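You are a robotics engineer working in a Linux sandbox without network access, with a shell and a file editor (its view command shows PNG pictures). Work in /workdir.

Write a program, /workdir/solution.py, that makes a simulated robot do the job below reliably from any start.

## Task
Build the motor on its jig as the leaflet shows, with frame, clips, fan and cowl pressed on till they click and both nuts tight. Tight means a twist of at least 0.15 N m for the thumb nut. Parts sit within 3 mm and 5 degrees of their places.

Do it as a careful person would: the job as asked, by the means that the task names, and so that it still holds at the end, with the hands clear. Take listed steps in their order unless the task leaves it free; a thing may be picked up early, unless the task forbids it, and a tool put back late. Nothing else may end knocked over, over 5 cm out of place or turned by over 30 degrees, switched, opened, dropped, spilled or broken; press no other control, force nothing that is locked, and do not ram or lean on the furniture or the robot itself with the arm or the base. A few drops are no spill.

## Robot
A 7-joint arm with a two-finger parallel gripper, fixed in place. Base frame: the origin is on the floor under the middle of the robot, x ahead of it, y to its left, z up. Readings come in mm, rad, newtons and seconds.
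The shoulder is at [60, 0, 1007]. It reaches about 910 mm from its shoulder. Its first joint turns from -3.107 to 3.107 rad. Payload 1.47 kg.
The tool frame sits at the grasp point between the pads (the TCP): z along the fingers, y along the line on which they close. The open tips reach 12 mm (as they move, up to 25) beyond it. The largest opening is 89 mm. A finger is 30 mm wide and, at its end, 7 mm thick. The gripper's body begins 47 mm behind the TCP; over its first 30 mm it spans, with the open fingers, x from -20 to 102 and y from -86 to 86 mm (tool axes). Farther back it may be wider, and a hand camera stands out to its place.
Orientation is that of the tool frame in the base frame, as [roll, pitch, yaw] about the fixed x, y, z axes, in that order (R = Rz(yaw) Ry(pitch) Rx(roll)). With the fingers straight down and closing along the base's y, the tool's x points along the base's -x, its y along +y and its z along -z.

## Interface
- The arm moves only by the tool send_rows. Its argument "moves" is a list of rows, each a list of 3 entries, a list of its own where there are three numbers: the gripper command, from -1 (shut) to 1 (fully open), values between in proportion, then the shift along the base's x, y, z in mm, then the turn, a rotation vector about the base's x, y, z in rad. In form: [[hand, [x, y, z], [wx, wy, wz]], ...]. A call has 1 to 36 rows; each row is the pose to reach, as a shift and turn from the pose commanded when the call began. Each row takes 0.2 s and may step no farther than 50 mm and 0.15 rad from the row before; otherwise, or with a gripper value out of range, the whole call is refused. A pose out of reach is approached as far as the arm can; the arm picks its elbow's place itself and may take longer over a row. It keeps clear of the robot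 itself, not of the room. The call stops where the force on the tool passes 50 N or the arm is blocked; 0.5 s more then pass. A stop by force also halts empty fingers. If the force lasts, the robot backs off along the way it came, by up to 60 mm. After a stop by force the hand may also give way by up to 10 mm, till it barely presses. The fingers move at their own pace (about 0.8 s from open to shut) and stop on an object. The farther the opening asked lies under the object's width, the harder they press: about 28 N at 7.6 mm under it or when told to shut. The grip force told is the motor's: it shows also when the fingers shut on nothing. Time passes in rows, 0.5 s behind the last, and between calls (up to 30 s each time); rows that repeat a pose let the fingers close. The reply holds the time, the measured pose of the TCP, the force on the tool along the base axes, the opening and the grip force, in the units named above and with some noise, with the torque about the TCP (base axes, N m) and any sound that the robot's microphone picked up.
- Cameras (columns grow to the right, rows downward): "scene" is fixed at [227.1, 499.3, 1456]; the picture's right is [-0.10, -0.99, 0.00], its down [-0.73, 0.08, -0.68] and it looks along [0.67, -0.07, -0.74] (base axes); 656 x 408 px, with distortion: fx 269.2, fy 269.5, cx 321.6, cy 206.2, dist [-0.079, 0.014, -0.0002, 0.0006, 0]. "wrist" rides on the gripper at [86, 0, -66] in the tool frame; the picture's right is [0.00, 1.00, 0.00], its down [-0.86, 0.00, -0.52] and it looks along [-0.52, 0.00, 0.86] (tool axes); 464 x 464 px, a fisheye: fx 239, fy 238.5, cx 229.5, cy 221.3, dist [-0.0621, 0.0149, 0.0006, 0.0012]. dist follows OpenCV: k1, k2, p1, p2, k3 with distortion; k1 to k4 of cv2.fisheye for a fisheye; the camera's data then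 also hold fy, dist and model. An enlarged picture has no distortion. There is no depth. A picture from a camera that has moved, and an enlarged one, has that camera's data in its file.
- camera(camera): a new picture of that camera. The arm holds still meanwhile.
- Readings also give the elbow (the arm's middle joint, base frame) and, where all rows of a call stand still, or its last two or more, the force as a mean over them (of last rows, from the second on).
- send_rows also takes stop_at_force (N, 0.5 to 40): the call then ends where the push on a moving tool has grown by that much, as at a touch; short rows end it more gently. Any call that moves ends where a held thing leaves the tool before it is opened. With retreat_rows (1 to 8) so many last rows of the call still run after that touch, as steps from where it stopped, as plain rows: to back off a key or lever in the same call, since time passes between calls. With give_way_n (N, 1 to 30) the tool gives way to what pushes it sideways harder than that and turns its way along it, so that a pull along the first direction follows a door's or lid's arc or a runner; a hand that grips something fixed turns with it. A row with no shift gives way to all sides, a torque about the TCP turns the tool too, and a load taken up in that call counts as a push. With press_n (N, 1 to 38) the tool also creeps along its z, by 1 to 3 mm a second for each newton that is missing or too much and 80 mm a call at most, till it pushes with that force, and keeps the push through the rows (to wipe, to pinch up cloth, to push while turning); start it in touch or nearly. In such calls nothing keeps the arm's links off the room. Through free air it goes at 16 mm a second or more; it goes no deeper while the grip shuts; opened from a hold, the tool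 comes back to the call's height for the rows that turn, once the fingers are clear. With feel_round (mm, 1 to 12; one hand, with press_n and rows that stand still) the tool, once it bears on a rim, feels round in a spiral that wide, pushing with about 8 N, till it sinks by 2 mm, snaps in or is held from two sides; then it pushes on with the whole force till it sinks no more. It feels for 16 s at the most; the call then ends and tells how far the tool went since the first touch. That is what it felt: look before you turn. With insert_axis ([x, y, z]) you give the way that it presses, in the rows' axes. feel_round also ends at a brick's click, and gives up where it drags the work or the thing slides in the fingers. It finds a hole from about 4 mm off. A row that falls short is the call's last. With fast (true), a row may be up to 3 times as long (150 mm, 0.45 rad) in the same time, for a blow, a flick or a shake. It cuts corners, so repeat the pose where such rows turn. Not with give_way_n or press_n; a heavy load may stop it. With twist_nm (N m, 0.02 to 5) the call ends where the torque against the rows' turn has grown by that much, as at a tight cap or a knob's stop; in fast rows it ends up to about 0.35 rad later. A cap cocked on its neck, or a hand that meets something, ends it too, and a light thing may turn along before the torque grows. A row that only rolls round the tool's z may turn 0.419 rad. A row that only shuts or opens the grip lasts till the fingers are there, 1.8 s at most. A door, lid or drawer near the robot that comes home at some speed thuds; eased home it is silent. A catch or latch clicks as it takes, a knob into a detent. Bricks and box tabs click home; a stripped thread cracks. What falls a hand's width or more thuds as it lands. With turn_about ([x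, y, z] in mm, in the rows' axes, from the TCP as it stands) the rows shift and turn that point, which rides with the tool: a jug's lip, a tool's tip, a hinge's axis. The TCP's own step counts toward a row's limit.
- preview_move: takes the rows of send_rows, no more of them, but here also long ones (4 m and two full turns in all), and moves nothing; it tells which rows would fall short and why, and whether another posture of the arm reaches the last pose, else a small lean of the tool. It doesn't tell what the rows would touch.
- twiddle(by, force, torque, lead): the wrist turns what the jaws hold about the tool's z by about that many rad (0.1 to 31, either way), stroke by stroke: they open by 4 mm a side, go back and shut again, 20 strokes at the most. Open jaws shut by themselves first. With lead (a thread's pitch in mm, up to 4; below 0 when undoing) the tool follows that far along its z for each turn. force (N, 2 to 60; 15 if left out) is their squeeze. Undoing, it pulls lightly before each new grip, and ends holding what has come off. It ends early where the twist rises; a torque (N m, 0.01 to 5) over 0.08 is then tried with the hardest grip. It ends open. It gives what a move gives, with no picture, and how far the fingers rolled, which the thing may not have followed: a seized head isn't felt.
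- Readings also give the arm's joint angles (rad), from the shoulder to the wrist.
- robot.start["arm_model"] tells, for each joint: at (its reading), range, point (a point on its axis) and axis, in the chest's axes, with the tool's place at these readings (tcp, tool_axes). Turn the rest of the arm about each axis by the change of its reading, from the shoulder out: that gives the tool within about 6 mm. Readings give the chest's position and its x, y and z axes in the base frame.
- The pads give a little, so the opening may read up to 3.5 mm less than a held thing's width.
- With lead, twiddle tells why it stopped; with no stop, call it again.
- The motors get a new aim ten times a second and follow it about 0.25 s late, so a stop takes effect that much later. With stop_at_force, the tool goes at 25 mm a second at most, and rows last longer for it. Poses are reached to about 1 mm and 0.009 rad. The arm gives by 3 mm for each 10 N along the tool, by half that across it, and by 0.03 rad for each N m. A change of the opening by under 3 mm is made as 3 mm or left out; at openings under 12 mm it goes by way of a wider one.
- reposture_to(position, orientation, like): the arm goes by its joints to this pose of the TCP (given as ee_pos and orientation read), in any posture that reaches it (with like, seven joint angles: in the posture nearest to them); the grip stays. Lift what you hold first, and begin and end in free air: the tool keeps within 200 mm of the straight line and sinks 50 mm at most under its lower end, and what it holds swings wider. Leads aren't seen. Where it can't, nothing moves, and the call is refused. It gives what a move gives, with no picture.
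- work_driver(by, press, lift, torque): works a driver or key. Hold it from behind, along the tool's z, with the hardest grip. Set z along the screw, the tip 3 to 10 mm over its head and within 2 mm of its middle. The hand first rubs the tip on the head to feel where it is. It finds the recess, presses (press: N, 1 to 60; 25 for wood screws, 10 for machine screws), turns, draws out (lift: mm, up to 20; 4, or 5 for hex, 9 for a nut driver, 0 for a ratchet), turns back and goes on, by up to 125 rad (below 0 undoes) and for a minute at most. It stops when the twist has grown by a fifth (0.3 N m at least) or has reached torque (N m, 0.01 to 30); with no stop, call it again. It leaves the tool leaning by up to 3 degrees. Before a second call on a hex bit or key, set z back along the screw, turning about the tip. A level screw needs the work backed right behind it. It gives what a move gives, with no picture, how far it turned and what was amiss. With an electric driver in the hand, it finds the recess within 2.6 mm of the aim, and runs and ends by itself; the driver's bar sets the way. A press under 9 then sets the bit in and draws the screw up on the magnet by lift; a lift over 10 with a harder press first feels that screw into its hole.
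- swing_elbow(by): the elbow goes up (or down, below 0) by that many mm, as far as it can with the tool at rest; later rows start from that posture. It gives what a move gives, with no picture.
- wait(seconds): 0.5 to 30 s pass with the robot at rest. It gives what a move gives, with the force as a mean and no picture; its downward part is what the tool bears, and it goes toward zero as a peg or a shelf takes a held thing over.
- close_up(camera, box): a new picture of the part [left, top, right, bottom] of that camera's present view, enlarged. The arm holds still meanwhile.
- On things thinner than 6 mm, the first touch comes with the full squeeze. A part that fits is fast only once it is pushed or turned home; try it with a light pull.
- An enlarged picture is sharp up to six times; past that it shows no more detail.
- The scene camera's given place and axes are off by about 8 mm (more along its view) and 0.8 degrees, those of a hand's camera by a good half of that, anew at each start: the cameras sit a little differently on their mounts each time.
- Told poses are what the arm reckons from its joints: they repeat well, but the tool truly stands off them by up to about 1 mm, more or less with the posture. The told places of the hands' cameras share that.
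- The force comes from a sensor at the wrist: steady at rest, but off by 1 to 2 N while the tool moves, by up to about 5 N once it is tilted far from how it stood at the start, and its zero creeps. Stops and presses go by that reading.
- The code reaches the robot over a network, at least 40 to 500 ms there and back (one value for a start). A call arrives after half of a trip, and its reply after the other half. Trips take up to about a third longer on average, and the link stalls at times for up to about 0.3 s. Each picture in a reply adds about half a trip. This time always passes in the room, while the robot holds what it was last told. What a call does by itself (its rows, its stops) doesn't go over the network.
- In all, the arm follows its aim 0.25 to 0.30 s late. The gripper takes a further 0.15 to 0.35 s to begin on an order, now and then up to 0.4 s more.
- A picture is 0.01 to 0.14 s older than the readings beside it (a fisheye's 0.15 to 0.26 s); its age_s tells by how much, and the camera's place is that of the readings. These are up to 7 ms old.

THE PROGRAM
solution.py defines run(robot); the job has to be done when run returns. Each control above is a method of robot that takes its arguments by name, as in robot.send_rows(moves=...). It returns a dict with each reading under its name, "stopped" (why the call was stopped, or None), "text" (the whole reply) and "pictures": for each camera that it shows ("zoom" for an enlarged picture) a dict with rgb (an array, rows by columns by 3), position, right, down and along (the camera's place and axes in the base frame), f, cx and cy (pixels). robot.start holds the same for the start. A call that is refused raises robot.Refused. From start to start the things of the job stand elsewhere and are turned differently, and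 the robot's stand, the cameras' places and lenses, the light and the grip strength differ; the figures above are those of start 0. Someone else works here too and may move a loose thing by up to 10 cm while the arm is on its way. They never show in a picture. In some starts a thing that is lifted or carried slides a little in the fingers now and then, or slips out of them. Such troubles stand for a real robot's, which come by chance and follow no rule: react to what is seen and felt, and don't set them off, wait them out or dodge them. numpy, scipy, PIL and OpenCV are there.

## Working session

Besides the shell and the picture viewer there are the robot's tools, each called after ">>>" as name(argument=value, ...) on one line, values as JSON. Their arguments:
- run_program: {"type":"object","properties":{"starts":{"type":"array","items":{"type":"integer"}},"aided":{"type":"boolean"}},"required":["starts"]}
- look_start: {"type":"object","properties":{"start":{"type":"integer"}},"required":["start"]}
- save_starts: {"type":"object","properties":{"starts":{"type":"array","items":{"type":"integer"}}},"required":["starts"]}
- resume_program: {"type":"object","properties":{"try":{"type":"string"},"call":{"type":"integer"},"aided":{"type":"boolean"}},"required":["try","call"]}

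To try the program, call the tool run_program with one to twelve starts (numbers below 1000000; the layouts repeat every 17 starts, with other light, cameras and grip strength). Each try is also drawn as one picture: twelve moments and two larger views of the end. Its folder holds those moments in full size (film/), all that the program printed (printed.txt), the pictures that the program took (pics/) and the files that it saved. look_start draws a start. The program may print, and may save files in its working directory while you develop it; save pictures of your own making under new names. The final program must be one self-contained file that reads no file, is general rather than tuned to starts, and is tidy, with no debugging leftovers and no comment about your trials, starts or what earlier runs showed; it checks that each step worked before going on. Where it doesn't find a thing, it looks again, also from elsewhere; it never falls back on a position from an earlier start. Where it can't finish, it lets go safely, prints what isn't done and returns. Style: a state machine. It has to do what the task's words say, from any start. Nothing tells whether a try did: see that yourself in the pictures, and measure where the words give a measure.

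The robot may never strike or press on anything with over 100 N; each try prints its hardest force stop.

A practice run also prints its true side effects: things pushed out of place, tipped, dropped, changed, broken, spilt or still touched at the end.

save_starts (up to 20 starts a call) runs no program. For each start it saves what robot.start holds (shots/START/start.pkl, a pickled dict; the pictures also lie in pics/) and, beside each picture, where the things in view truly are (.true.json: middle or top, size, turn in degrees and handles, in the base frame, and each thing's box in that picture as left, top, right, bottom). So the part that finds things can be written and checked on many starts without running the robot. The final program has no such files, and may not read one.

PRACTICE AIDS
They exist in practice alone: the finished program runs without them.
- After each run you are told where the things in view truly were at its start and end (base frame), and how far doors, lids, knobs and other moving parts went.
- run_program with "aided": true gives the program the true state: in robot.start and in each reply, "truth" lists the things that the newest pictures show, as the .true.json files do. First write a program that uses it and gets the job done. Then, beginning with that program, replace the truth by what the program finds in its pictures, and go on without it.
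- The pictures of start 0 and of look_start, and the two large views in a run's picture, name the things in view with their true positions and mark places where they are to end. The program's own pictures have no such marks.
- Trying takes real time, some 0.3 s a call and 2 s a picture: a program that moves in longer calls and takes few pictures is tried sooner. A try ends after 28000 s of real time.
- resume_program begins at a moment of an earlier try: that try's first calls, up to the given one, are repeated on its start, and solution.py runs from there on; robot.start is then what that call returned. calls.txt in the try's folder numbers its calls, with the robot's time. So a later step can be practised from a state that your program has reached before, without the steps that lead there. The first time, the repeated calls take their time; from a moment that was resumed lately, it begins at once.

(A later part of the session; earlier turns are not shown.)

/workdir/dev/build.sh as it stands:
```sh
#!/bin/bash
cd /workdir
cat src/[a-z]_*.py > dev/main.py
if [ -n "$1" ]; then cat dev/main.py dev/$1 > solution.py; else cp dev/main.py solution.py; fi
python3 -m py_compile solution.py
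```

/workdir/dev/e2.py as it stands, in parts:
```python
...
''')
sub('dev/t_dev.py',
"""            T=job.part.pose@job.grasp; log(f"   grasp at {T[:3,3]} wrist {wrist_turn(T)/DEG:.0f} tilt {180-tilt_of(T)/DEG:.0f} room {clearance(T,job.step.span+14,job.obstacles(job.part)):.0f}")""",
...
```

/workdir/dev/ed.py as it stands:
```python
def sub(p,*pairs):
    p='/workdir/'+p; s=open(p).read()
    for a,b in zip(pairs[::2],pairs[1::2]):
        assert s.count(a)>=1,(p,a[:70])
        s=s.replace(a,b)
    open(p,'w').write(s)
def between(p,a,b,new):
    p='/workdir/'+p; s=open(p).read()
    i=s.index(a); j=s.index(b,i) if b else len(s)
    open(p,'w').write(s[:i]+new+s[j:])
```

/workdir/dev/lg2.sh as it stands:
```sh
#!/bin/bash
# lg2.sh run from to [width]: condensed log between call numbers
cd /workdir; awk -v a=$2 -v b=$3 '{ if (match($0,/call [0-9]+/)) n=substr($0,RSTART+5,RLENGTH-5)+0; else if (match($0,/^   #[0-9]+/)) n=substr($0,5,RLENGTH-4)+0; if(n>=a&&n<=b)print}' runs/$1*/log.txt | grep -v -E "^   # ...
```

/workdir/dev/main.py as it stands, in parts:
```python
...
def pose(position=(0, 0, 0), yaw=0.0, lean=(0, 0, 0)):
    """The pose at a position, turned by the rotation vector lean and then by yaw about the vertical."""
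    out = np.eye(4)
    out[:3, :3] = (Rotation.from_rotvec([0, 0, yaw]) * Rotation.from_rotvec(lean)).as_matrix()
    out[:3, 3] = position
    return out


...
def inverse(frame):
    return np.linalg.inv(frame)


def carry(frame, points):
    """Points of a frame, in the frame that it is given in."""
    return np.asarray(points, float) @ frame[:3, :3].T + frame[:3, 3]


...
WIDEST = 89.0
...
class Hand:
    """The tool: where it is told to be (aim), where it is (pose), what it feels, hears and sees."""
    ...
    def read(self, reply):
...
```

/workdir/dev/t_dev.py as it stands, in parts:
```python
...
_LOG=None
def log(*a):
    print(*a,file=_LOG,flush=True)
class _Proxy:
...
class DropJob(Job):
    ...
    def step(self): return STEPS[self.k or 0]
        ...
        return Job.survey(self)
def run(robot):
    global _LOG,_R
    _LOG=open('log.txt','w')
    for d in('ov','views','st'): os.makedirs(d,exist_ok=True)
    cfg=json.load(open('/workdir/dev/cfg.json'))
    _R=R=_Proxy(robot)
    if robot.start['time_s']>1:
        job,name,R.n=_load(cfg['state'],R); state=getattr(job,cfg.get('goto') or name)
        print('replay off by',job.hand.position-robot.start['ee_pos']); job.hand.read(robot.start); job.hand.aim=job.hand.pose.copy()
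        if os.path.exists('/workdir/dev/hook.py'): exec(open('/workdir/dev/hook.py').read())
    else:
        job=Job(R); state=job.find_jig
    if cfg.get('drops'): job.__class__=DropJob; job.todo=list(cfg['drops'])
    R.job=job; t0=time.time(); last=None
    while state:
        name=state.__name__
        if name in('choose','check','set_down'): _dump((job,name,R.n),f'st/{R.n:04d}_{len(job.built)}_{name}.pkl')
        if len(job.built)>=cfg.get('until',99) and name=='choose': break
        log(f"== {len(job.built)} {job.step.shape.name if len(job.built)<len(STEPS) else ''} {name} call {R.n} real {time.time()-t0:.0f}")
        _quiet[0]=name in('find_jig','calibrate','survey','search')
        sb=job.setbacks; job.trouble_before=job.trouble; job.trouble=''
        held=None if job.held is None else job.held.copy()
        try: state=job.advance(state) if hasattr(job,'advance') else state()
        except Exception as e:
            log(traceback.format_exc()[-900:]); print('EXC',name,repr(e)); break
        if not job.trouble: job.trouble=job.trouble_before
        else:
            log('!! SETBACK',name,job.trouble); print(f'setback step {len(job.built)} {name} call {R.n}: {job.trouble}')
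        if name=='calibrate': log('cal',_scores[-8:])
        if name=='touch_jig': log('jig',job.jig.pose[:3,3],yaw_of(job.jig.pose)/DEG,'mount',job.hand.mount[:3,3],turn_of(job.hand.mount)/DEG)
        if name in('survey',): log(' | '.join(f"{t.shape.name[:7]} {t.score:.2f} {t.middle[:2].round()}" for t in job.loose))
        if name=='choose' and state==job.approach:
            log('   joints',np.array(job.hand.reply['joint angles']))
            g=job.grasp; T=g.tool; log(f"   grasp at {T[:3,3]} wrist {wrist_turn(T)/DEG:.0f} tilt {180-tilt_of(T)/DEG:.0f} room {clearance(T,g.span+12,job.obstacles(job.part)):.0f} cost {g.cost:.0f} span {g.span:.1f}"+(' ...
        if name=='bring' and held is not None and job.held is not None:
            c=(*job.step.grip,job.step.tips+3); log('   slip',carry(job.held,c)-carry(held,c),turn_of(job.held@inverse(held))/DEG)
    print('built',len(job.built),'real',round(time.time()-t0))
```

View /workdir/pics/m.png

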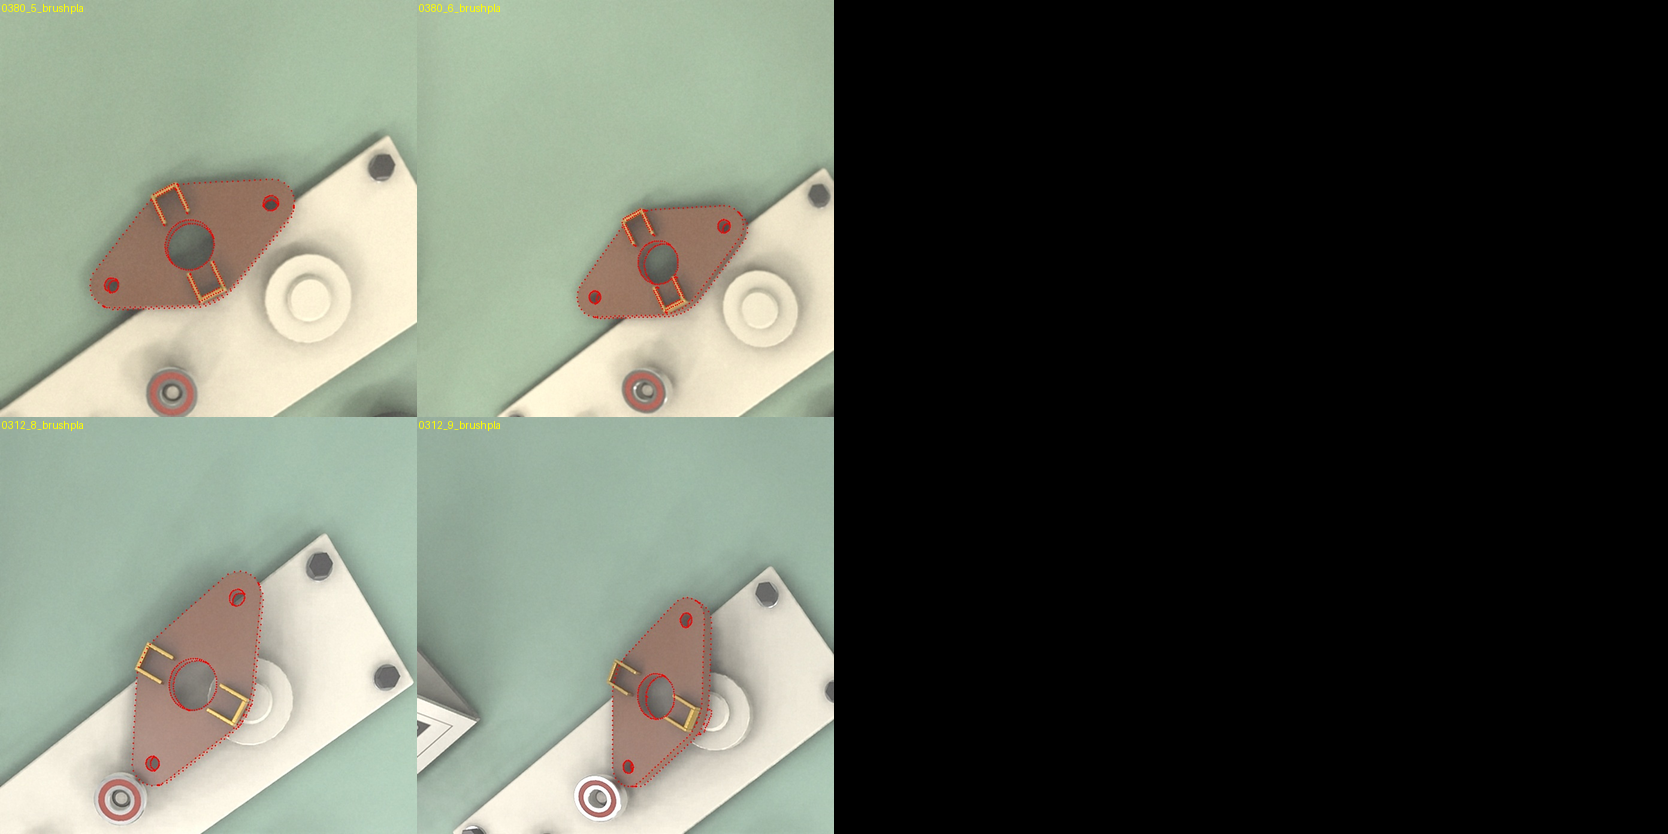

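```bash
cd /workdir/dev; cat x10.py; cat > /tmp/e3.py <<'EOF'
from ed import *
sub('dev/t_dev.py',
'''def run(robot):
    global''','''_run=Hand.run; _plan={}; _arm=[None]
def _run2(self,poses,**limits):
    if _arm[0] is None: return _run(self,poses,**limits)
    k=min(_arm[0],len(poses)-1); _arm[0]=None
    rows=self.rows(poses[:k+4]); c=float(np.clip(2*(self.width+9)/WIDEST-1,-1,1))
    for r in rows[max(k-1,0):]: r[0]=c
    log(f'!! TEST DROP at row {k} of {len(poses)}'); print(f'test drop step {len(self.robot.job.built)} {self.robot.job.step.shape.name} call {self.robot.n} row {k}/{len(poses)}')
    self.read(self.robot.send_rows(moves=rows)); self.aim=self.pose.copy()
    return False
Hand.run=_run2
def run(robot):
    global''',
'''    R.job=job; t0''','''    rng=np.random.default_rng(int(robot.start['pictures']['wrist']['rgb'].sum())+cfg.get('seed',0))
    if cfg.get('slips'): _plan.update({int(k):int(max(rng.uniform(0.4,4.5)-1.2,0)/0.2) for k in rng.choice(cfg.get('among') or range(19),cfg['slips'],replace=False)})
    R.job=job; t0''',
'''        sb=job.setbacks;''','''        if name=='bring' and len(job.built) in _plan: _arm[0]=_plan.pop(len(job.built))
        sb=job.setbacks;''',
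'''        if name=='choose' and state==job.approach:''','''        if name=='count_in' and sb: print(f'  step {len(job.built)-1} done after {sb} setbacks')
        if name=='choose' and state==job.nudge: print('  nudge',R.n); log(f"   nudge cost {job.grasp.cost:.0f}",*[carry(inverse(job.jig.pose),p[:3,3]) for p in job.push])
        if name=='choose' and state==job.approach:''',
'''print(f'setback step {len(job.built)} {name} call {R.n}: {job.trouble}')''','''(name=='bring' and 'TEST' in _last[0]) or print(f'  s{len(job.built)} {name} #{R.n}: {job.trouble[4:44]}')''',
'''def log(*a):
''','''_last=['']
def log(*a):
    if a and str(a[0]).startswith(('!! TEST','==')): _last[0]=a[0]
''')
EOF
PYTHONPATH=. python3 /tmp/e3.py; cd ..; dev/build.sh t_dev.py; cd dev; timeout 500 python3 x10.py brush.pl 024_start4 024_start9 024_start1
```

```text
from dims import *
import re,main
from multiprocessing import Pool
main.PEG=HOLDERS[BEARING]; main.STAND=HOLDERS[ARMATURE]
sh={'clip':CLIP,'brush':BRUSH,'sleeve':SLEEVE,'magnet':MAGNET,'thumbnut':NUT,'frame':FRAME,'armature':ARMATURE,'bearing':BEARING,'brushpla':BRUSH_PLATE,'fan':FAN,'cowl':COWL,'driveend':DRIVE_SHIELD,'fanendsh':FAN_SHIELD}
cases=[]
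for run in sys.argv[2:]:
    L=open(glob.glob(f'/workdir/runs/{run}*/log.txt')[0]).read(); seen=[]
    for m in re.finditer(r'identify at \[(.*?)\].*\n\s+fit (\d+)_\d_(\w+) s(\S+)',L):
        sp=np.array([float(x) for x in m[1].split()])
        if not re.search(sys.argv[1],m[3]) or any(k==m[3] and np.linalg.norm(sp-o)<12 for k,o in seen): continue
        seen.append((m[3],sp)); cases.append((run,int(m[2]),m[3],sp,m[4]))
def one(c):
    run,n,k,sp,old=c; job=state(run)
    ns=sorted(int(f[-8:-4]) for f in glob.glob(f'/workdir/runs/{run}*/views/*')); vs=[V(run,ns[ns.index(n)-1]),V(run,n)]
    t=identify(vs,sh[k],carry(job.jig.pose,sp),[])
    clean=support(vs,replace(t,stray=False),[]) if tilt_of(t.pose)<.5 else 0
    col=max(job.palette.share(v,t,[]) for v in vs)
    print(run[-1],n,k,'s%.2f c%.2f p%.2f t%.0f b%.1f'%(t.score,clean,col,tilt_of(t.pose)/DEG,t.bottom-job.bench)) if t.score>.3 else 0
    v=vs[0]; im=v.picture['rgb'][...,::-1].copy(); im=(np.clip(im/np.percentile(im,99.5),0,1)**0.7*255).astype(np.uint8)
    p=v.project(t.cloud); c0=(p.min(0)+p.max(0))/2; h=np.ptp(p,axis=0).max()*.65; kk=95/h
    im=cv2.warpAffine(im,np.array([[kk,0,95-kk*c0[0]],[0,kk,95-kk*c0[1]]]),(190,190),flags=2)
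    for q in (v.project(carry(t.pose,v.edges_of(t)[:,:3]))-c0)*kk+95: im[int(q[1])%190,int(q[0])%190]=(0,0,255)
    for i,s in enumerate((f'{run[-1]}:{n} {k[:6]} t{tilt_of(t.pose)/DEG:.0f} b{t.bottom-job.bench:.0f}',f's{t.score:.2f} c{clean:.2f} p{col:.2f}')):
        for cc,w in (((0,0,0),3),((0,255,255),1)): cv2.putText(im,s,(2,12+172*i),0,0.45,cc,w)
    return t.score,im
cv2.setNumThreads(1)
with Pool(2) as P: R=P.map(one,cases)
ims=[im for s,im in R if s>0.25]; print(len(R),len(ims))
while len(ims)%10: ims.append(0*ims[0])
cv2.imwrite('/workdir/pics/m.png',np.vstack([np.hstack(ims[i:i+10]) for i in range(0,len(ims),10)]))
0 0Traceback (most recent call last):
  File "/workdir/dev/x10.py", line 31, in <module>
    cv2.imwrite('/workdir/pics/m.png',np.vstack([np.hstack(ims[i:i+10]) for i in range(0,len(ims),10)]))
                                      ~~~~~~~~~^^^^^^^^^^^^^^^^^^^^^^^^^^^^^^^^^^^^^^^^^^^^^^^^^^^^^^^^
    return _nx.concatenate(arrs, 0, dtype=dtype, casting=casting)
           ~~~~~~~~~~~~~~~^^^^^^^^^^^^^^^^^^^^^^^^^^^^^^^^^^^^^^^
ValueError: need at least one array to concatenate
```

```bash
cd /workdir; echo '{"until":99,"slips":3}' > dev/cfg.json; cd dev; timeout 500 python3 x10.py brushpla 024_start4 024_start9 024_start1
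```

```text
9 380 brushpla s0.85 c0.87 p0.52 t12 b0.1
1 271 brushpla s0.83 c0.87 p0.44 t12 b0.6
4 4
```

>>> run_program(starts=[4,8,10,13,14,15])

```text
start 4: the program ran to its end; ended at 1500 s after 600 calls; force stops 0; side effects: none; picture: runs/025_start4/film.png
truly, at the start (base frame, mm): drive end shield middle [442.0, 211.0, 752.0], turned -15.0 degrees; small ball bearing middle [765.0, 197.0, 762.0], turned -45.0 degrees; small ball bearing middle [804.0, 158.0, 762.0], turned -45.0 degrees; curved magnet middle [271.0, 309.0, 767.0], turned -33.0 degrees; curved magnet middle [334.0, 466.0, 767.0], turned 160.0 degrees; small armature middle [400.0, 520.0, 821.0], turned -45.0 degrees; brush plate middle [861.0, 101.0, 764.0], turned -45.0 degrees; small carbon brush middle [596.0, 40.0, 747.0], turned -40.0 degrees; spacer sleeve middle [630.0, -24.0, 750.0], turned -65.0 degrees; small carbon brush middle [600.0, 6.0, 747.0], turned -47.0 degrees; spacer sleeve middle [717.0, -113.0, 750.0], turned -24.0 degrees; fan end shield middle [420.0, 392.0, 748.0], turned -55.0 degrees; motor frame middle [563.0, 416.0, 795.0], turned -68.0 degrees; brush clip middle [492.0, 105.0, 748.0], turned -34.0 degrees; thumb nut middle [678.0, 15.0, 747.0], turned -36.0 degrees; brush clip middle [540.0, 68.0, 748.0], turned -55.0 degrees
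truly, at the end (base frame, mm): drive end shield middle [595.0, 255.0, 786.0], turned -45.0 degrees; brush plate middle [595.0, 255.0, 850.0], turned -45.0 degrees; fan end shield middle [595.0, 255.0, 878.0], turned 135.0 degrees; motor frame middle [595.0, 255.0, 839.0], turned 135.0 degrees; thumb nut middle [564.0, 285.0, 889.0], turned -106.0 degrees; thumb nut middle [625.0, 224.0, 889.0], turned -128.0 degrees; cooling fan middle [595.0, 255.0, 891.0], turned -108.0 degrees; fan cowl middle [595.0, 255.0, 894.0], turned -104.0 degrees; leaflet middle [751.0, 458.0, 873.0], turned -45.0 degrees
test drop step 3 magnet call 117 row 12/33
  step 3 done after 1 setbacks
test drop step 8 brush call 242 row 8/29
  s8 approach #276: brush is not where it was
  step 8 done after 4 setbacks
test drop step 14 fan end shield call 438 row 6/44
  step 14 done after 1 setbacks
The motor is built.
built 19 real 1102

start 8: the program ran to its end; ended at 1378 s after 562 calls; force stops 0; side effects: none; picture: runs/025_start8/film.png
truly, at the start (base frame, mm): drive end shield middle [346.0, 308.0, 752.0], turned -31.0 degrees; small ball bearing middle [765.0, 197.0, 762.0], turned -45.0 degrees; small ball bearing middle [804.0, 158.0, 762.0], turned -45.0 degrees; curved magnet middle [222.0, 390.0, 767.0], turned -47.0 degrees; curved magnet middle [383.0, 431.0, 767.0], turned 116.0 degrees; small armature middle [400.0, 520.0, 821.0], turned -45.0 degrees; brush plate middle [861.0, 101.0, 764.0], turned -45.0 degrees; small carbon brush middle [525.0, 115.0, 747.0], turned -61.0 degrees; spacer sleeve middle [714.0, 64.0, 750.0], turned -37.0 degrees; small carbon brush middle [618.0, 17.0, 747.0], turned -51.0 degrees; spacer sleeve middle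 [755.0, -33.0, 750.0], turned -19.0 degrees; fan end shield middle [456.0, 363.0, 748.0], turned -47.0 degrees; motor frame middle [606.0, 403.0, 795.0], turned -36.0 degrees; brush clip middle [479.0, 102.0, 748.0], turned -51.0 degrees; thumb nut middle [702.0, 9.0, 747.0], turned -55.0 degrees; brush clip middle [570.0, 90.0, 748.0], turned -11.0 degrees
truly, at the end (base frame, mm): drive end shield middle [594.0, 255.0, 786.0], turned -45.0 degrees; brush plate middle [594.0, 255.0, 850.0], turned -45.0 degrees; fan end shield middle [594.0, 255.0, 878.0], turned -45.0 degrees; motor frame middle [594.0, 255.0, 839.0], turned -45.0 degrees; thumb nut middle [624.0, 224.0, 889.0], turned -124.0 degrees; thumb nut middle [564.0, 285.0, 889.0], turned -82.0 degrees; cooling fan middle [594.0, 255.0, 891.0], turned -87.0 degrees; fan cowl middle [594.0, 255.0, 894.0], turned -92.0 degrees; leaflet middle [776.0, 512.0, 873.0], turned -43.0 degrees
test drop step 3 magnet call 118 row 6/42
  step 3 done after 1 setbacks
test drop step 10 clip call 272 row 14/24
  step 10 done after 2 setbacks
test drop step 12 sleeve call 347 row 0/43
  step 12 done after 2 setbacks
The motor is built.
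built 19 real 991

start 10: the program ran to its end; ended at 3769 s after 2279 calls; force stops 0; side effects: none; picture: runs/025_start10/film.png
truly, at the start (base frame, mm): drive end shield middle [357.0, 316.0, 752.0], turned -48.0 degrees; small ball bearing middle [765.0, 197.0, 762.0], turned -45.0 degrees; small ball bearing middle [804.0, 158.0, 762.0], turned -45.0 degrees; curved magnet middle [381.0, 370.0, 767.0], turned -40.0 degrees; curved magnet middle [302.0, 284.0, 767.0], turned 124.0 degrees; small armature middle [400.0, 520.0, 821.0], turned -45.0 degrees; brush plate middle [861.0, 101.0, 764.0], turned -45.0 degrees; small carbon brush middle [505.0, 114.0, 747.0], turned -33.0 degrees; spacer sleeve middle [633.0, -35.0, 750.0], turned -51.0 degrees; small carbon brush middle [652.0, 16.0, 747.0], turned -39.0 degrees; spacer sleeve middle [709.0, -65.0, 750.0], turned -25.0 degrees; fan end shield middle [461.0, 372.0, 748.0], turned -41.0 degrees; motor frame middle [547.0, 447.0, 795.0], turned -63.0 degrees; brush clip middle [533.0, 138.0, 748.0], turned -39.0 degrees; thumb nut middle [708.0, 2.0, 747.0], turned -31.0 degrees; brush clip middle [630.0, 75.0, 748.0], turned -76.0 degrees
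truly, at the end (base frame, mm): drive end shield middle [595.0, 255.0, 786.0], turned -45.0 degrees; small ball bearing middle [755.0, 256.0, 753.0], turned 23.0 degrees; small armature middle [594.0, 255.0, 827.0], turned -150.0 degrees; brush plate middle [595.0, 255.0, 850.0], turned -45.0 degrees; small carbon brush middle [582.0, 242.0, 857.0], turned -45.0 degrees; spacer sleeve middle [565.0, 285.0, 860.0], turned -96.0 degrees; small carbon brush middle [608.0, 268.0, 857.0], turned -46.0 degrees; spacer sleeve middle [625.0, 224.0, 860.0], turned -70.0 degrees; fan end shield middle [461.0, 372.0, 748.0], turned -41.0 degrees; motor frame middle [595.0, 255.0, 839.0], turned 135.0 degrees; brush clip middle [581.0, 240.0, 859.0], turned 135.0 degrees; thumb nut middle [708.0, 2.0, 747.0], turned -31.0 degrees; brush clip middle [610.0, 269.0, 859.0], turned -45.0 degrees; thumb nut middle [793.0, -2.0, 747.0], turned -32.0 degrees; cooling fan middle [673.0, 127.0, 747.0], turned -56.0 degrees; fan cowl middle [737.0, 67.0, 752.0], turned -50.0 degrees
  step 0 done after 1 setbacks
test drop step 1 bearing call 86 row 8/22
  s1 check #137: bearing does not show in its seat
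  step 1 done after 2 setbacks
test drop step 8 brush call 291 row 11/24
  s8 approach #302: brush is not where it was
  step 8 done after 2 setbacks
  s13 choose #417: fingers cannot get at the bearing
  s13 choose #536: earing is to be had
  s13 choose #655: earing is to be had
  s13 choose #776: earing is to be had
  s13 choose #897: earing is to be had
  s13 choose #1014: earing is to be had
  s13 choose #1137: earing is to be had
  s13 choose #1258: earing is to be had
  s13 choose #1379: earing is to be had
  s13 choose #1496: earing is to be had
  s13 choose #1615: earing is to be had
  s13 choose #1686: fingers cannot get at the bearing
  s13 choose #1803: earing is to be had
  s13 choose #1920: earing is to be had
  s13 choose #2037: earing is to be had
  s13 choose #2158: earing is to be had
  s13 choose #2277: earing is to be had
Not done: bearing, fan end shield, thumb nut, thumb nut, fan, cowl ().
built 13 real 2047

start 13: the program ran to its end; ended at 1481 s after 591 calls; force stops 0; side effects: none; picture: runs/025_start13/film.png
truly, at the start (base frame, mm): drive end shield middle [423.0, 248.0, 752.0], turned -42.0 degrees; small ball bearing middle [765.0, 197.0, 762.0], turned -45.0 degrees; small ball bearing middle [804.0, 158.0, 762.0], turned -45.0 degrees; curved magnet middle [251.0, 349.0, 767.0], turned -38.0 degrees; curved magnet middle [305.0, 410.0, 767.0], turned 160.0 degrees; small armature middle [400.0, 520.0, 821.0], turned -45.0 degrees; brush plate middle [861.0, 101.0, 764.0], turned -45.0 degrees; small carbon brush middle [541.0, 95.0, 747.0], turned -49.0 degrees; spacer sleeve middle [657.0, -21.0, 750.0], turned -42.0 degrees; small carbon brush middle [611.0, -20.0, 747.0], turned -7.0 degrees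; spacer sleeve middle [678.0, -68.0, 750.0], turned -45.0 degrees; fan end shield middle [444.0, 370.0, 748.0], turned -62.0 degrees; motor frame middle [512.0, 445.0, 795.0], turned -43.0 degrees; brush clip middle [571.0, 120.0, 748.0], turned -63.0 degrees; thumb nut middle [682.0, 6.0, 747.0], turned -53.0 degrees; brush clip middle [715.0, 80.0, 748.0], turned -25.0 degrees
truly, at the end (base frame, mm): drive end shield middle [594.0, 255.0, 786.0], turned -45.0 degrees; brush plate middle [594.0, 255.0, 850.0], turned -45.0 degrees; fan end shield middle [594.0, 255.0, 878.0], turned 135.0 degrees; motor frame middle [594.0, 255.0, 839.0], turned -45.0 degrees; thumb nut middle [625.0, 225.0, 889.0], turned -123.0 degrees; thumb nut middle [563.0, 285.0, 889.0], turned -100.0 degrees; cooling fan middle [594.0, 255.0, 891.0], turned -78.0 degrees; fan cowl middle [594.0, 255.0, 894.0], turned -68.0 degrees; leaflet middle [811.0, 457.0, 873.0], turned -29.0 degrees
test drop step 8 brush call 223 row 0/24
  step 8 done after 2 setbacks
test drop step 10 clip call 302 row 7/28
  step 10 done after 2 setbacks
test drop step 12 sleeve call 382 row 14/40
  step 12 done after 1 setbacks
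The motor is built.
built 19 real 1073

start 14: the program ran to its end; ended at 1582 s after 608 calls; force stops 0; side effects: none; picture: runs/025_start14/film.png
truly, at the start (base frame, mm): drive end shield middle [360.0, 284.0, 752.0], turned -42.0 degrees; small ball bearing middle [765.0, 197.0, 762.0], turned -45.0 degrees; small ball bearing middle [804.0, 158.0, 762.0], turned -45.0 degrees; curved magnet middle [287.0, 354.0, 767.0], turned -15.0 degrees; curved magnet middle [295.0, 428.0, 767.0], turned 143.0 degrees; small armature middle [400.0, 520.0, 821.0], turned -45.0 degrees; brush plate middle [861.0, 101.0, 764.0], turned -45.0 degrees; small carbon brush middle [545.0, 48.0, 747.0], turned -61.0 degrees; spacer sleeve middle [664.0, -63.0, 750.0], turned -45.0 degrees; small carbon brush middle [602.0, 34.0, 747.0], turned -16.0 degrees; spacer sleeve middle [735.0, -108.0, 750.0], turned -10.0 degrees; fan end shield middle [403.0, 354.0, 748.0], turned -48.0 degrees; motor frame middle [523.0, 412.0, 795.0], turned -41.0 degrees; brush clip middle [546.0, 102.0, 748.0], turned -58.0 degrees; thumb nut middle [692.0, 14.0, 747.0], turned -65.0 degrees; brush clip middle [599.0, 90.0, 748.0], turned -44.0 degrees
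truly, at the end (base frame, mm): drive end shield middle [595.0, 254.0, 786.0], turned -46.0 degrees; brush plate middle [595.0, 255.0, 850.0], turned -46.0 degrees; fan end shield middle [595.0, 255.0, 878.0], turned 134.0 degrees; motor frame middle [595.0, 254.0, 839.0], turned -46.0 degrees; thumb nut middle [625.0, 224.0, 889.0], turned -138.0 degrees; thumb nut middle [565.0, 285.0, 889.0], turned -109.0 degrees; cooling fan middle [595.0, 255.0, 891.0], turned -129.0 degrees; fan cowl middle [595.0, 255.0, 894.0], turned -93.0 degrees; leaflet middle [669.0, 487.0, 873.0], turned -43.0 degrees
test drop step 1 bearing call 70 row 0/22
  step 1 done after 1 setbacks
test drop step 4 magnet call 157 row 13/48
  step 4 done after 1 setbacks
test drop step 9 clip call 280 row 0/25
  step 9 done after 1 setbacks
  s10 insert #345: clip does not go in
  s10 insert #357: clip does not go in
  step 10 done after 4 setbacks
The motor is built.
built 19 real 1120

start 15: the program ran to its end; ended at 1321 s after 603 calls; force stops 2, the hardest at 50 N; side effects: none; picture: runs/025_start15/film.png
truly, at the start (base frame, mm): drive end shield middle [375.0, 267.0, 752.0], turned -19.0 degrees; small ball bearing middle [765.0, 197.0, 762.0], turned -45.0 degrees; small ball bearing middle [804.0, 158.0, 762.0], turned -45.0 degrees; curved magnet middle [325.0, 502.0, 767.0], turned -66.0 degrees; curved magnet middle [334.0, 412.0, 767.0], turned 105.0 degrees; small armature middle [400.0, 520.0, 821.0], turned -45.0 degrees; brush plate middle [861.0, 101.0, 764.0], turned -45.0 degrees; small carbon brush middle [583.0, 28.0, 747.0], turned -12.0 degrees; spacer sleeve middle [793.0, 23.0, 750.0], turned -42.0 degrees; small carbon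 brush middle [659.0, -31.0, 747.0], turned -14.0 degrees; spacer sleeve middle [686.0, -77.0, 750.0], turned -57.0 degrees; fan end shield middle [457.0, 374.0, 748.0], turned -45.0 degrees; motor frame middle [516.0, 460.0, 795.0], turned -36.0 degrees; brush clip middle [589.0, 81.0, 748.0], turned -3.0 degrees; thumb nut middle [687.0, 19.0, 747.0], turned -48.0 degrees; brush clip middle [617.0, 9.0, 748.0], turned -58.0 degrees
truly, at the end (base frame, mm): drive end shield middle [606.0, 142.0, 752.0], turned -4.0 degrees; small ball bearing middle [606.0, 143.0, 744.0], turned 11.0 degrees; small ball bearing middle [804.0, 158.0, 762.0], turned -45.0 degrees; curved magnet middle [325.0, 502.0, 767.0], turned -66.0 degrees; curved magnet middle [334.0, 412.0, 767.0], turned 105.0 degrees; small armature middle [400.0, 520.0, 821.0], turned -45.0 degrees; brush plate middle [861.0, 101.0, 764.0], turned -45.0 degrees; small carbon brush middle [583.0, 28.0, 747.0], turned -12.0 degrees; spacer sleeve middle [793.0, 23.0, 750.0], turned -42.0 degrees; small carbon brush middle [659.0, -31.0, 747.0], turned -14.0 degrees; spacer sleeve middle [686.0, -77.0, 750.0], turned -57.0 degrees; fan end shield middle [453.0, 372.0, 748.0], turned -44.0 degrees; motor frame middle [620.0, 279.0, 822.0], turned -45.0 degrees; brush clip middle [589.0, 81.0, 748.0], turned -3.0 degrees; thumb nut middle [687.0, 19.0, 747.0], turned -48.0 degrees; brush clip middle [617.0, 9.0, 748.0], turned -58.0 degrees
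test drop step 2 frame call 94 row 5/20
  s2 recover #97: frame does not show in the fingers
  s2 put_back #98: frame was lost or held up on the way
  s2 put_back #99: frame was lost or held up on the way
  s2 bring #103: frame does not show in the fingers
  s2 bring #107: frame does not show in the fingers
  s2 approach #138: frame is not where it was
  s2 check #180: frame does not go home
  s2 check #216: frame does not go home
  s2 check #252: frame does not go home
  s2 check #288: frame does not go home
  s2 check #341: frame does not show in its seat
  s2 choose #406: rame is to be had
  s2 choose #471: rame is to be had
  s2 choose #536: rame is to be had
  s2 choose #601: rame is to be had
Not done: frame, magnet, magnet, armature, brush plate, brush, brush, clip, clip, sleeve, sleeve, bearing, fan end shield, thumb nut, thumb nut, fan, cowl ().
built 2 real 753
```

```bash
cd /workdir; dev/lg2.sh 025_start10 44 160 170 | head -120
```

```text
 grasp at [372.49 299.98 764.97] wrist 89 tilt 15 room 1 cost 79 span 57.8 TURN to 0 slant 15 drop 0.0
 fit 0046_1_driveend s0.93 n227 J[-210.55 -123.89 -34.66] yaw-2.6 up[-0.03 0.06]
 #48 11 {'stop': 6} t124 p[-188.1 -124.7 -9.3] F[-0.2 -0.1 0.1] w69.7
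== 0 drive end shield set_down call 50 real 123
 fit 0052_2_driveend s0.69 n420 J[-380.23 -120.96 -21.52] yaw22.6 up[0.08 0.12]
 fit 0052_3_driveend s0.69 n420 J[-380.23 -120.97 -21.55] yaw22.6 up[0.09 0.16]
 #56 6 {'stop': 4} t140 p[-359.6 -111. -8.6] F[-0.8 -0.5 2.2] w57.1
 grasp at [241.45 439.15 762.36] wrist -90 tilt 0 room 32 cost 4 span 58.0
 fit 0061_4_driveend s0.96 n226 J[-380.58 -120.17 -34.63] yaw22.8 up[-0.13 -0.04]
 #63 10 {'stop': 6} t157 p[-380. -120.4 -13.1] F[-0.2 -0.4 -0.1] w68.3
== 0 drive end shield bring call 65 real 135
 fit 0067_5_driveend s0.79 n218 J[-45.18 -0.86 23.65] yaw-0.3 up[-0.24 0.28]
 fit 0067_6_driveend s0.79 n218 J[-45.17 -0.85 23.66] yaw-0.3 up[-0.25 0.27]
 fit 0068_7_jig s0.94 n317 J[-0.25 -0.15 -0.39] yaw0.0 up[ 0.09 -0.12]
 slip [-0.05 -0.05 -0.09] [0.01 0.01 0.05]
== 0 drive end shield insert call 68 real 141
 #73 5 {'stop': 5} t176 p[ 0.3 0.2 21.7] F[-1.3 0.5 0.8] w58.1
== 0 drive end shield check call 75 real 145
 fit 0081_9_driveend s0.92 n228 J[ 0.14 0.06 -0.25] yaw0.1 up[-0.13 0.26]
 fit 0081_1_driveend s0.92 n228 J[ 0.14 0.06 -0.25] yaw0.1 up[-0.13 0.25]
== 0 drive end shield count_in call 81 real 147
 grasp at [763.75 195.77 785.83] wrist -16 tilt 4 room 8 cost 11 span 26.0
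 fit 0083_2_bearing s0.97 n153 J[162.24 79.82 -16.19] yaw45.1 up[-0.03 -0.03]
 #84 7 {'stop': 6} t191 p[161.8 79.1 11.6] F[-0.4 0.1 -0.5] w37.7
== 1 bearing bring call 86 real 150
!! TEST DROP at row 8 of 22
!! SETBACK bring the bearing was lost or held up on the way
 slip [0. 0. 0.] [ 0. -0. -0.]
== 1 bearing search call 89 real 153
 identify at [163.77 86.43 -33.71] 2s [0.33, 0.29, 0.29, 0.29, 0.29, 0.28, 0.26, 0.25] tilt 16 bottom 7.4
 fit 0095_4_bearing s0.30 n333 J[160.49 80.71 -23.05] yaw48.8 up[15.29 -3.36]
 identify at [113.85 119.21 -33.71] 2s [0.66, 0.65, 0.6, 0.55, 0.54, 0.42, 0.4, 0.39] tilt 90 bottom -0.5
 fit 0099_6_bearing s0.61 n293 J[109.36 115.65 -21.51] yaw68.2 up[ 53.21 -21.25]
 grasp at [799.56 157.96 785.43] wrist -27 tilt 12 room 5 cost 24 span 26.0
 fit 0101_7_bearing s0.95 n155 J[217.08 79.65 -16.12] yaw30.1 up[-0.02 -0.01]
 #104 7 {'stop': 6} t229 p[212.9 76.8 11.3] F[-0.6 0.4 -0.5] w37.7
== 1 bearing bring call 106 real 168
 fit 0108_8_bearing s0.99 n135 J[-44.32 -0.46 31.82] yaw0.0 up[ 0.87 -0.04]
 fit 0109_9_driveend s0.93 n217 J[ 0.13 0.13 -0.24] yaw0.1 up[0.01 0.02]
 slip [0.47 0.2 0.27] [ 0.04 -0.75 0. ]
== 1 bearing insert call 109 real 173
 #112 3 {'stop': 5} t243 p[-5.4 1.6 42.1] F[-0.5 -0.1 0.6] w25.5 stopped in row 3:
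 #113 2 {'pres': 10, 'feel': 3, 'inse': [0, 0, -1]} t251 p[-6.9 -8.2 41.9] F[-0.3 0.3 0.4] w25.5 the tool went since the first touch: [-8.8, -6.4, -0.1] stopped in row 2:
== 1 bearing check call 115 real 182
 fit 0121_1_bearing s0.26 n149 J[-0.12 0.18 8.27] yaw0.1 up[0.17 0.11]
 fit 0121_3_bearing s0.34 n149 J[-0.06 -2.83 14.95] yaw0.1 up[-0.18 -0.33]
 fit 0127_5_bearing s0.29 n147 J[-0. 0.32 7.3 ] yaw0.1 up[ 0.09 -0.13]
 fit 0127_7_bearing s0.31 n149 J[-0.29 -3.03 17.3 ] yaw0.1 up[ 0.04 -0.23]
 fit 0133_9_bearing s0.24 n147 J[0.16 0.09 7.53] yaw0.1 up[-0.22 -0.51]
 fit 0133_1_bearing s0.32 n149 J[-0.03 -2.57 14.28] yaw0.1 up[ 0.11 -0.5 ]
 identify at [0.05 0.33 7.96] 2s [0.89, 0.84, 0.76, 0.43, 0.4, 0.38, 0.34, 0.33] tilt 1 bottom 47.0
 fit 0137_3_bearing s0.84 n317 J[-1.35 -8.84 13.16] yaw42.7 up[0.49 0.42]
!! SETBACK check the bearing does not show in its seat
 grasp at [587.32 249.44 814.84] wrist -43 tilt 0 room 3 cost 10 span 26.0
 fit 0140_4_bearing s0.97 n152 J[-1.79 -8.6 13.47] yaw27.7 up[0.05 0.03]
 #141 6 {'stop': 6} t288 p[-2.1 -8.7 41.3] F[-0.6 0.1 -0.5] w38.1
== 1 bearing bring call 143 real 199
 fit 0145_5_bearing s1.00 n133 J[-44.72 0.15 31.95] yaw0.3 up[ 0.16 -0.14]
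 fit 0146_6_driveend s0.94 n222 J[-0.27 -1.03 -0.44] yaw-0.0 up[-0.04 0.01]
 slip [0.37 0.08 0.12] [-0.05 -0.11 -0. ]
== 1 bearing insert call 146 real 202
 #149 3 {'stop': 5} t299 p[-1. -0.7 39.6] F[-0.7 0.3 -0.3] w25.5
== 1 bearing check call 151 real 205
 fit 0157_8_bearing s0.95 n149 J[-0.24 -1.18 7.83] yaw-0.0 up[-0.03 0.22]
 fit 0157_0_bearing s0.95 n149 J[-0.24 -1.18 7.83] yaw-0.0 up[-0.03 0.22]
== 1 bearing count_in call 157 real 208
 grasp at [547.53 447.18 807.32] wrist 74 tilt 0 room 8 cost 23 span 58.0
 fit 0160_1_frame s0.84 n371 J[-169.53 102.46 -34.03] yaw161.7 up[-0.05 0.03]
```

```bash
cd /workdir; grep -A1 "#113 " runs/025_start10/log.txt | cut -c1-500; grep -A1 "identify at \[1[01]" runs/025_start10/log.txt | grep -v "^--" | cut -c1-130 | head -12; dev/lg2.sh 025_start15 86 185 190 | head -100
```

```text
   #113 2 {'pres': 10, 'feel': 3, 'inse': [0, 0, -1]} t251 p[-6.9 -8.2 41.9] F[-0.3  0.3  0.4] w25.5 the tool went since the first touch: [-8.8, -6.4, -0.1] stopped in row 2: it sank and bears again, or is held from two sides; the commanded pose is now the measured one
== 1 bearing release call 113 real 182
   identify at [113.85 119.21 -33.71] 2s [0.66, 0.65, 0.6, 0.55, 0.54, 0.42, 0.4, 0.39] tilt 90 bottom -0.5
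   fit 0099_6_bearing s0.61 n293 J[109.36 115.65 -21.51] yaw68.2 up[ 53.21 -21.25]
 fit 0088_3_bearing s1.00 n131 J[0.12 0.43 7.78] yaw-0.0 up[ 0.22 -0.03]
 fit 0088_5_bearing s1.00 n131 J[0.12 0.43 7.78] yaw-0.0 up[ 0.22 -0.03]
== 1 bearing count_in call 88 real 151
 grasp at [515.84 459.7 807.26] wrist -82 tilt 0 room 17 cost 23 span 58.0
 fit 0090_6_frame s0.83 n389 J[-201.08 89.52 -34.06] yaw8.7 up[0.01 0.04]
 #92 18 {'stop': 6} t204 p[-200.5 89.5 33.5] F[-0.1 0. 0.1] w69.9
== 2 frame bring call 94 real 156
!! TEST DROP at row 5 of 20
!! SETBACK bring the frame was lost or held up on the way
 slip [0. 0. 0.] [0. 0. 0.]
 fit 0097_7_frame s0.27 n302 J[-111.2 37.2 18.38] yaw3.4 up[ 0.52 -0.05]
 fit 0097_8_frame s0.37 n300 J[-119.27 36.67 21.67] yaw3.6 up[4.05 1.03]
!! SETBACK recover the frame does not show in the fingers
== 2 frame put_back call 97 real 159
 #98 15 t216 p[-108.3 46.2 82.8] F[-1.2 -1.3 2. ] w6.1 stops so far: 1, the hardest at 50 N stopped in row 5: the force on the tool passed its limit at 50 N (the readings are from after the 
!! SETBACK put_back the frame was lost or held up on the way
== 2 frame put_back call 98 real 161
 #99 15 t218 p[-113.4 59.8 82.4] F[-0.8 1.4 0.9] w6.1 stops so far: 2, the hardest at 50 N stopped in row 5: the force on the tool passed its limit at 50 N (the readings are from after the s
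!! SETBACK put_back the frame was lost or held up on the way
 #100 2 t219 p[-113.3 59.6 82.4] F[-1.7 2.1 0.8] w6.1 stops so far: 2, the hardest at 50 N
 fit 0101_9_frame s0.26 n325 J[-110.5 60.97 14.6 ] yaw3.4 up[-3.26 -1.26]
 fit 0101_0_frame s0.45 n281 J[-124.69 59.57 22.71] yaw3.4 up[ 5.94 -0.35]
== 2 frame bring call 101 real 164
 #102 15 t224 p[-42.6 2. 93.5] F[ 0.8 7.5 -8.3] w6.7 stops so far: 2, the hardest at 50 N
 fit 0103_1_frame s0.17 n293 J[-47.67 2.77 32.99] yaw-0.1 up[ 0.62 -0.77]
 fit 0103_2_frame s0.25 n306 J[-39.29 3.24 28.46] yaw-0.2 up[-3.97 -0.33]
!! SETBACK bring the frame does not show in the fingers
 slip [0. 0. 0.] [-0. -0. -0.]
 #104 2 t226 p[-42.6 2. 93.5] F[ 0.9 7.5 -8.2] w6.7 stops so far: 2, the hardest at 50 N
 fit 0105_3_frame s0.31 n281 J[-48.68 3.61 33.21] yaw0.4 up[ 1.7 -1.28]
 fit 0105_4_frame s0.48 n281 J[-48.83 2.62 2.09] yaw-0.7 up[14.28 -1.18]
== 2 frame bring call 105 real 169
 #106 11 t231 p[-56.3 0.6 137.1] F[0.4 0.3 3.4] w5.2 stops so far: 2, the hardest at 50 N
 fit 0107_5_frame s0.14 n246 J[-37.43 -0.08 47.08] yaw-0.8 up[-1.84 -0.56]
 fit 0107_6_frame s0.27 n253 J[-37.77 -2.94 50.4 ] yaw-1.4 up[0.16 2.35]
!! SETBACK bring the frame does not show in the fingers
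 slip [0. 0. 0.] [ 0. 0. -0.]
== 2 frame put_back call 107 real 173
 #108 19 t236 p[-203.6 89.4 80.8] F[0.3 2.8 0.5] w5.2 stops so far: 2, the hardest at 50 N
 #109 13 {'stop': 5} t238 p[-200.7 88.1 60.2] F[ 0.1 0. -2.1] w5.7 stops so far: 2, the hardest at 50 N stopped in row 7:
 #110 2 t239 p[-200.9 88.6 61. ] F[0.1 0.3 0.3] w16.8 stops so far: 2, the hardest at 50 N
 #111 11 t242 p[-201.3 89.5 144.8] F[0.1 0. 0.1] w16.8 stops so far: 2, the hardest at 50 N
== 2 frame search call 111 real 177
 #112 17 t246 p[-118.8 63.9 270.2] F[0.2 0.4 0.2] w88.8 stops so far: 2, the hardest at 50 N
 #114 7 t249 p[-146.8 51.9 190. ] F[0. 0.2 0.1] w88.8 stops so far: 2, the hardest at 50 N
 #116 8 t252 p[-256.6 60.5 190.2] F[0. 0.1 0.3] w88.8 stops so far: 2, the hardest at 50 N
 identify at [-143.94 78.33 -33.82] 10s [0.71, 0.71, 0.71, 0.7, 0.69, 0.68, 0.63, 0.55] tilt 90 bottom -0.2
 fit 0117_8_frame s0.68 n813 J[-108.98 90.08 -5.2 ] yaw-80.1 up[-56.43 -9.91]
 grasp at [557.74 411.1 781.79] wrist 105 tilt 10 room 18 cost 51 span 58.0 TURN to 0 slant 80 drop 0.0
 #118 23 t268 p[-147.3 83.8 66.3] F[0. 0.1 0.5] w69.5 stops so far: 2, the hardest at 50 N
 fit 0119_9_frame s0.65 n760 J[-108.07 90.59 -5.35] yaw-80.1 up[-56.44 -9.84]
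 #120 5 t271 p[-146.6 84.1 65.1] F[-0.1 0. 0.5] w69.5 stops so far: 2, the hardest at 50 N
 #121 5 t273 p[-146.6 84.1 65.4] F[-0.3 0.2 0.6] w69.5 stops so far: 2, the hardest at 50 N
 #122 5 t274 p[-145.6 84.7 65.5] F[0. 0.2 0.5] w69.5 stops so far: 2, the hardest at 50 N
 #123 14 {'stop': 6} t278 p[-136. 85.9 6.8] F[-0.1 0.2 0.8] w69.5 stops so far: 2, the hardest at 50 N
 #124 2 t280 p[-136. 85.8 7.1] F[0. 0.1 0.6] w57.5 stops so far: 2, the hardest at 50 N
 #125 2 t282 p[-136. 85. 21.8] F[ 0. 0. -5.] w57.5 stops so far: 2, the hardest at 50 N
== 2 frame set_down call 125 real 199
 #126 34 t291 p[-130.9 -127.3 7.2] F[ 0.9 -0.7 -5.3] w57.5 stops so far: 2, the hardest at 50 N
 fit 0127_0_frame s0.67 n538 J[-141.42 -119.34 -20.74] yaw-101.3 up[0.15 0.03]
 fit 0127_1_frame s0.68 n536 J[-141.21 -119.59 -20.45] yaw-101.3 up[-0.02 0.23]
 #128 4 t293 p[-131.2 -126.5 3.5] F[-0.4 -0.7 5.1] w57.5 stops so far: 2, the hardest at 50 N
 #129 5 t295 p[-131.2 -126.6 3.5] F[-1. 1.1 11.9] w57.5 stops so far: 2, the hardest at 50 N
 #130 5 t296 p[-131.2 -126.6 3.5] F[-1.8 0.6 17. ] w57.5 stops so far: 2, the hardest at 50 N
 #131 5 t298 p[-131.2 -126.4 3.2] F[-2.7 2.2 24.6] w57.5 stops so far: 2, the hardest at 50 N
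 #132 7 {'stop': 4} t300 p[-131.2 -126.4 2.3] F[ 0.6 -0.5 -5.1] w57.5 stops so far: 2, the hardest at 50 N stopped in row 3:
 #133 2 t301 p[-132. -125.8 2.3] F[ 1.5 0.8 -0.7] w68.5 stops so far: 2, the hardest at 50 N
 #134 8 t304 p[ -86.5 -161. 16.7] F[ 1.2 0.2 -2.9] w68.5 stops so far: 2, the hardest at 50 N
 grasp at [410.14 268.5 807.11] wrist -4 tilt 0 room 52 cost 2 span 58.0
 #135 11 t307 p[ -82.3 -143.3 327.1] F[ 0.9 -0.5 0.4] w68.5 stops so far: 2, the hardest at 50 N
 #136 reposture_to t310 p[ -81.4 -142.9 326.3] F[-0.5 -0.3 0.2] w68.5 stops so far: 2, the hardest at 50 N
 #137 12 t313 p[-140.2 -119.7 111.6] F[-0.2 0. 0.7] w68.5 stops so far: 2, the hardest at 50 N
 fit 0138_2_frame s0.11 n388 J[-137.54 -125.57 -33.87] yaw81.9 up[0.25 0.11]
!! SETBACK approach the frame is not where it was
 #139 2 t315 p[-140.1 -119.7 111.6] F[-0.1 0. 0.7] w76.4 stops so far: 2, the hardest at 50 N
== 2 frame search call 139 real 214
 #140 10 t318 p[-120.7 -175.6 268.9] F[-0.1 0.2 0.6] w88.8 stops so far: 2, the hardest at 50 N
 #142 7 t321 p[-124.5 -206.1 188.9] F[0.2 0.2 0.6] w88.8 stops so far: 2, the hardest at 50 N
 #144 8 t324 p[-232.6 -183.7 189. ] F[-0.1 -0.1 0.7] w88.8 stops so far: 2, the hardest at 50 N
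 identify at [-119.45 -179.67 -33.82] 8s [0.77, 0.77, 0.75, 0.74, 0.74, 0.74, 0.48, 0.47] tilt 0 bottom -0.3
 fit 0145_4_frame s0.75 n749 J[-117.78 -172.22 -34.23] yaw87.9 up[0.02 0.04]
 grasp at [388.84 215.9 807.11] wrist 10 tilt 0 room 64 cost 12 span 58.0
 #146 10 t336 p[-117.1 -172.5 111.2] F[0. 0.1 0.5] w69.9 stops so far: 2, the hardest at 50 N
 fit 0147_5_frame s0.85 n388 J[-117.8 -172.21 -34.14] yaw87.8 up[-0.01 0.01]
 #148 18 {'stop': 6} t340 p[-118. -171.9 33.5] F[0. 0.1 1. ] w69.9 stops so far: 2, the hardest at 50 N
 #149 2 t343 p[-118.1 -171.7 33.6] F[-0.1 -0.7 2. ] w58.0 stops so far: 2, the hardest at 50 N
 #150 2 t344 p[-118.2 -172.6 48. ] F[-0.2 0.1 -4.8] w58.0 stops so far: 2, the hardest at 50 N
== 2 frame bring call 150 real 233
 #151 23 t350 p[-44.4 0.3 105.4] F[ 0.2 0. -4.9] w58.0 stops so far: 2, the hardest at 50 N
 fit 0152_6_frame s0.69 n390 J[-44.68 0.21 37.42] yaw0.3 up[-0.16 -0.08]
 fit 0152_7_frame s0.69 n390 J[-44.69 0.21 37.41] yaw0.3 up[-0.16 -0.08]
 fit 0153_8_driveend s0.15 n177 J[ 2.06 -0.09 0.02] yaw-2.8 up[-0.04 0.01]
 slip [ 0.11 -0.03 0.09] [ 0.08 0.05 -0.08]
== 2 frame insert call 153 real 237
 #154 6 t352 p[ 1. 0.3 95.7] F[-0.1 0. -5. ] w58.0 stops so far: 2, the hardest at 50 N
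 #155 6 {'stop': 5} t354 p[ 1. 0.6 76. ] F[ 0. -0.1 -4.8] w58.0 stops so far: 2, the hardest at 50 N
 #156 9 {'stop': 15} t357 p[ 1.1 0.6 70.2] F[-0.2 -0.1 -5. ] w58.0 stops so far: 2, the hardest at 50 N
 #157 2 t359 p[ 1.3 0.8 70.5] F[-0.3 -0.1 0.6] w65.5 stops so far: 2, the hardest at 50 N
 #158 8 t361 p[ 0.8 0.3 146.4] F[0. 0.2 0.7] w65.5 stops so far: 2, the hardest at 50 N
== 2 frame press call 158 real 240
```

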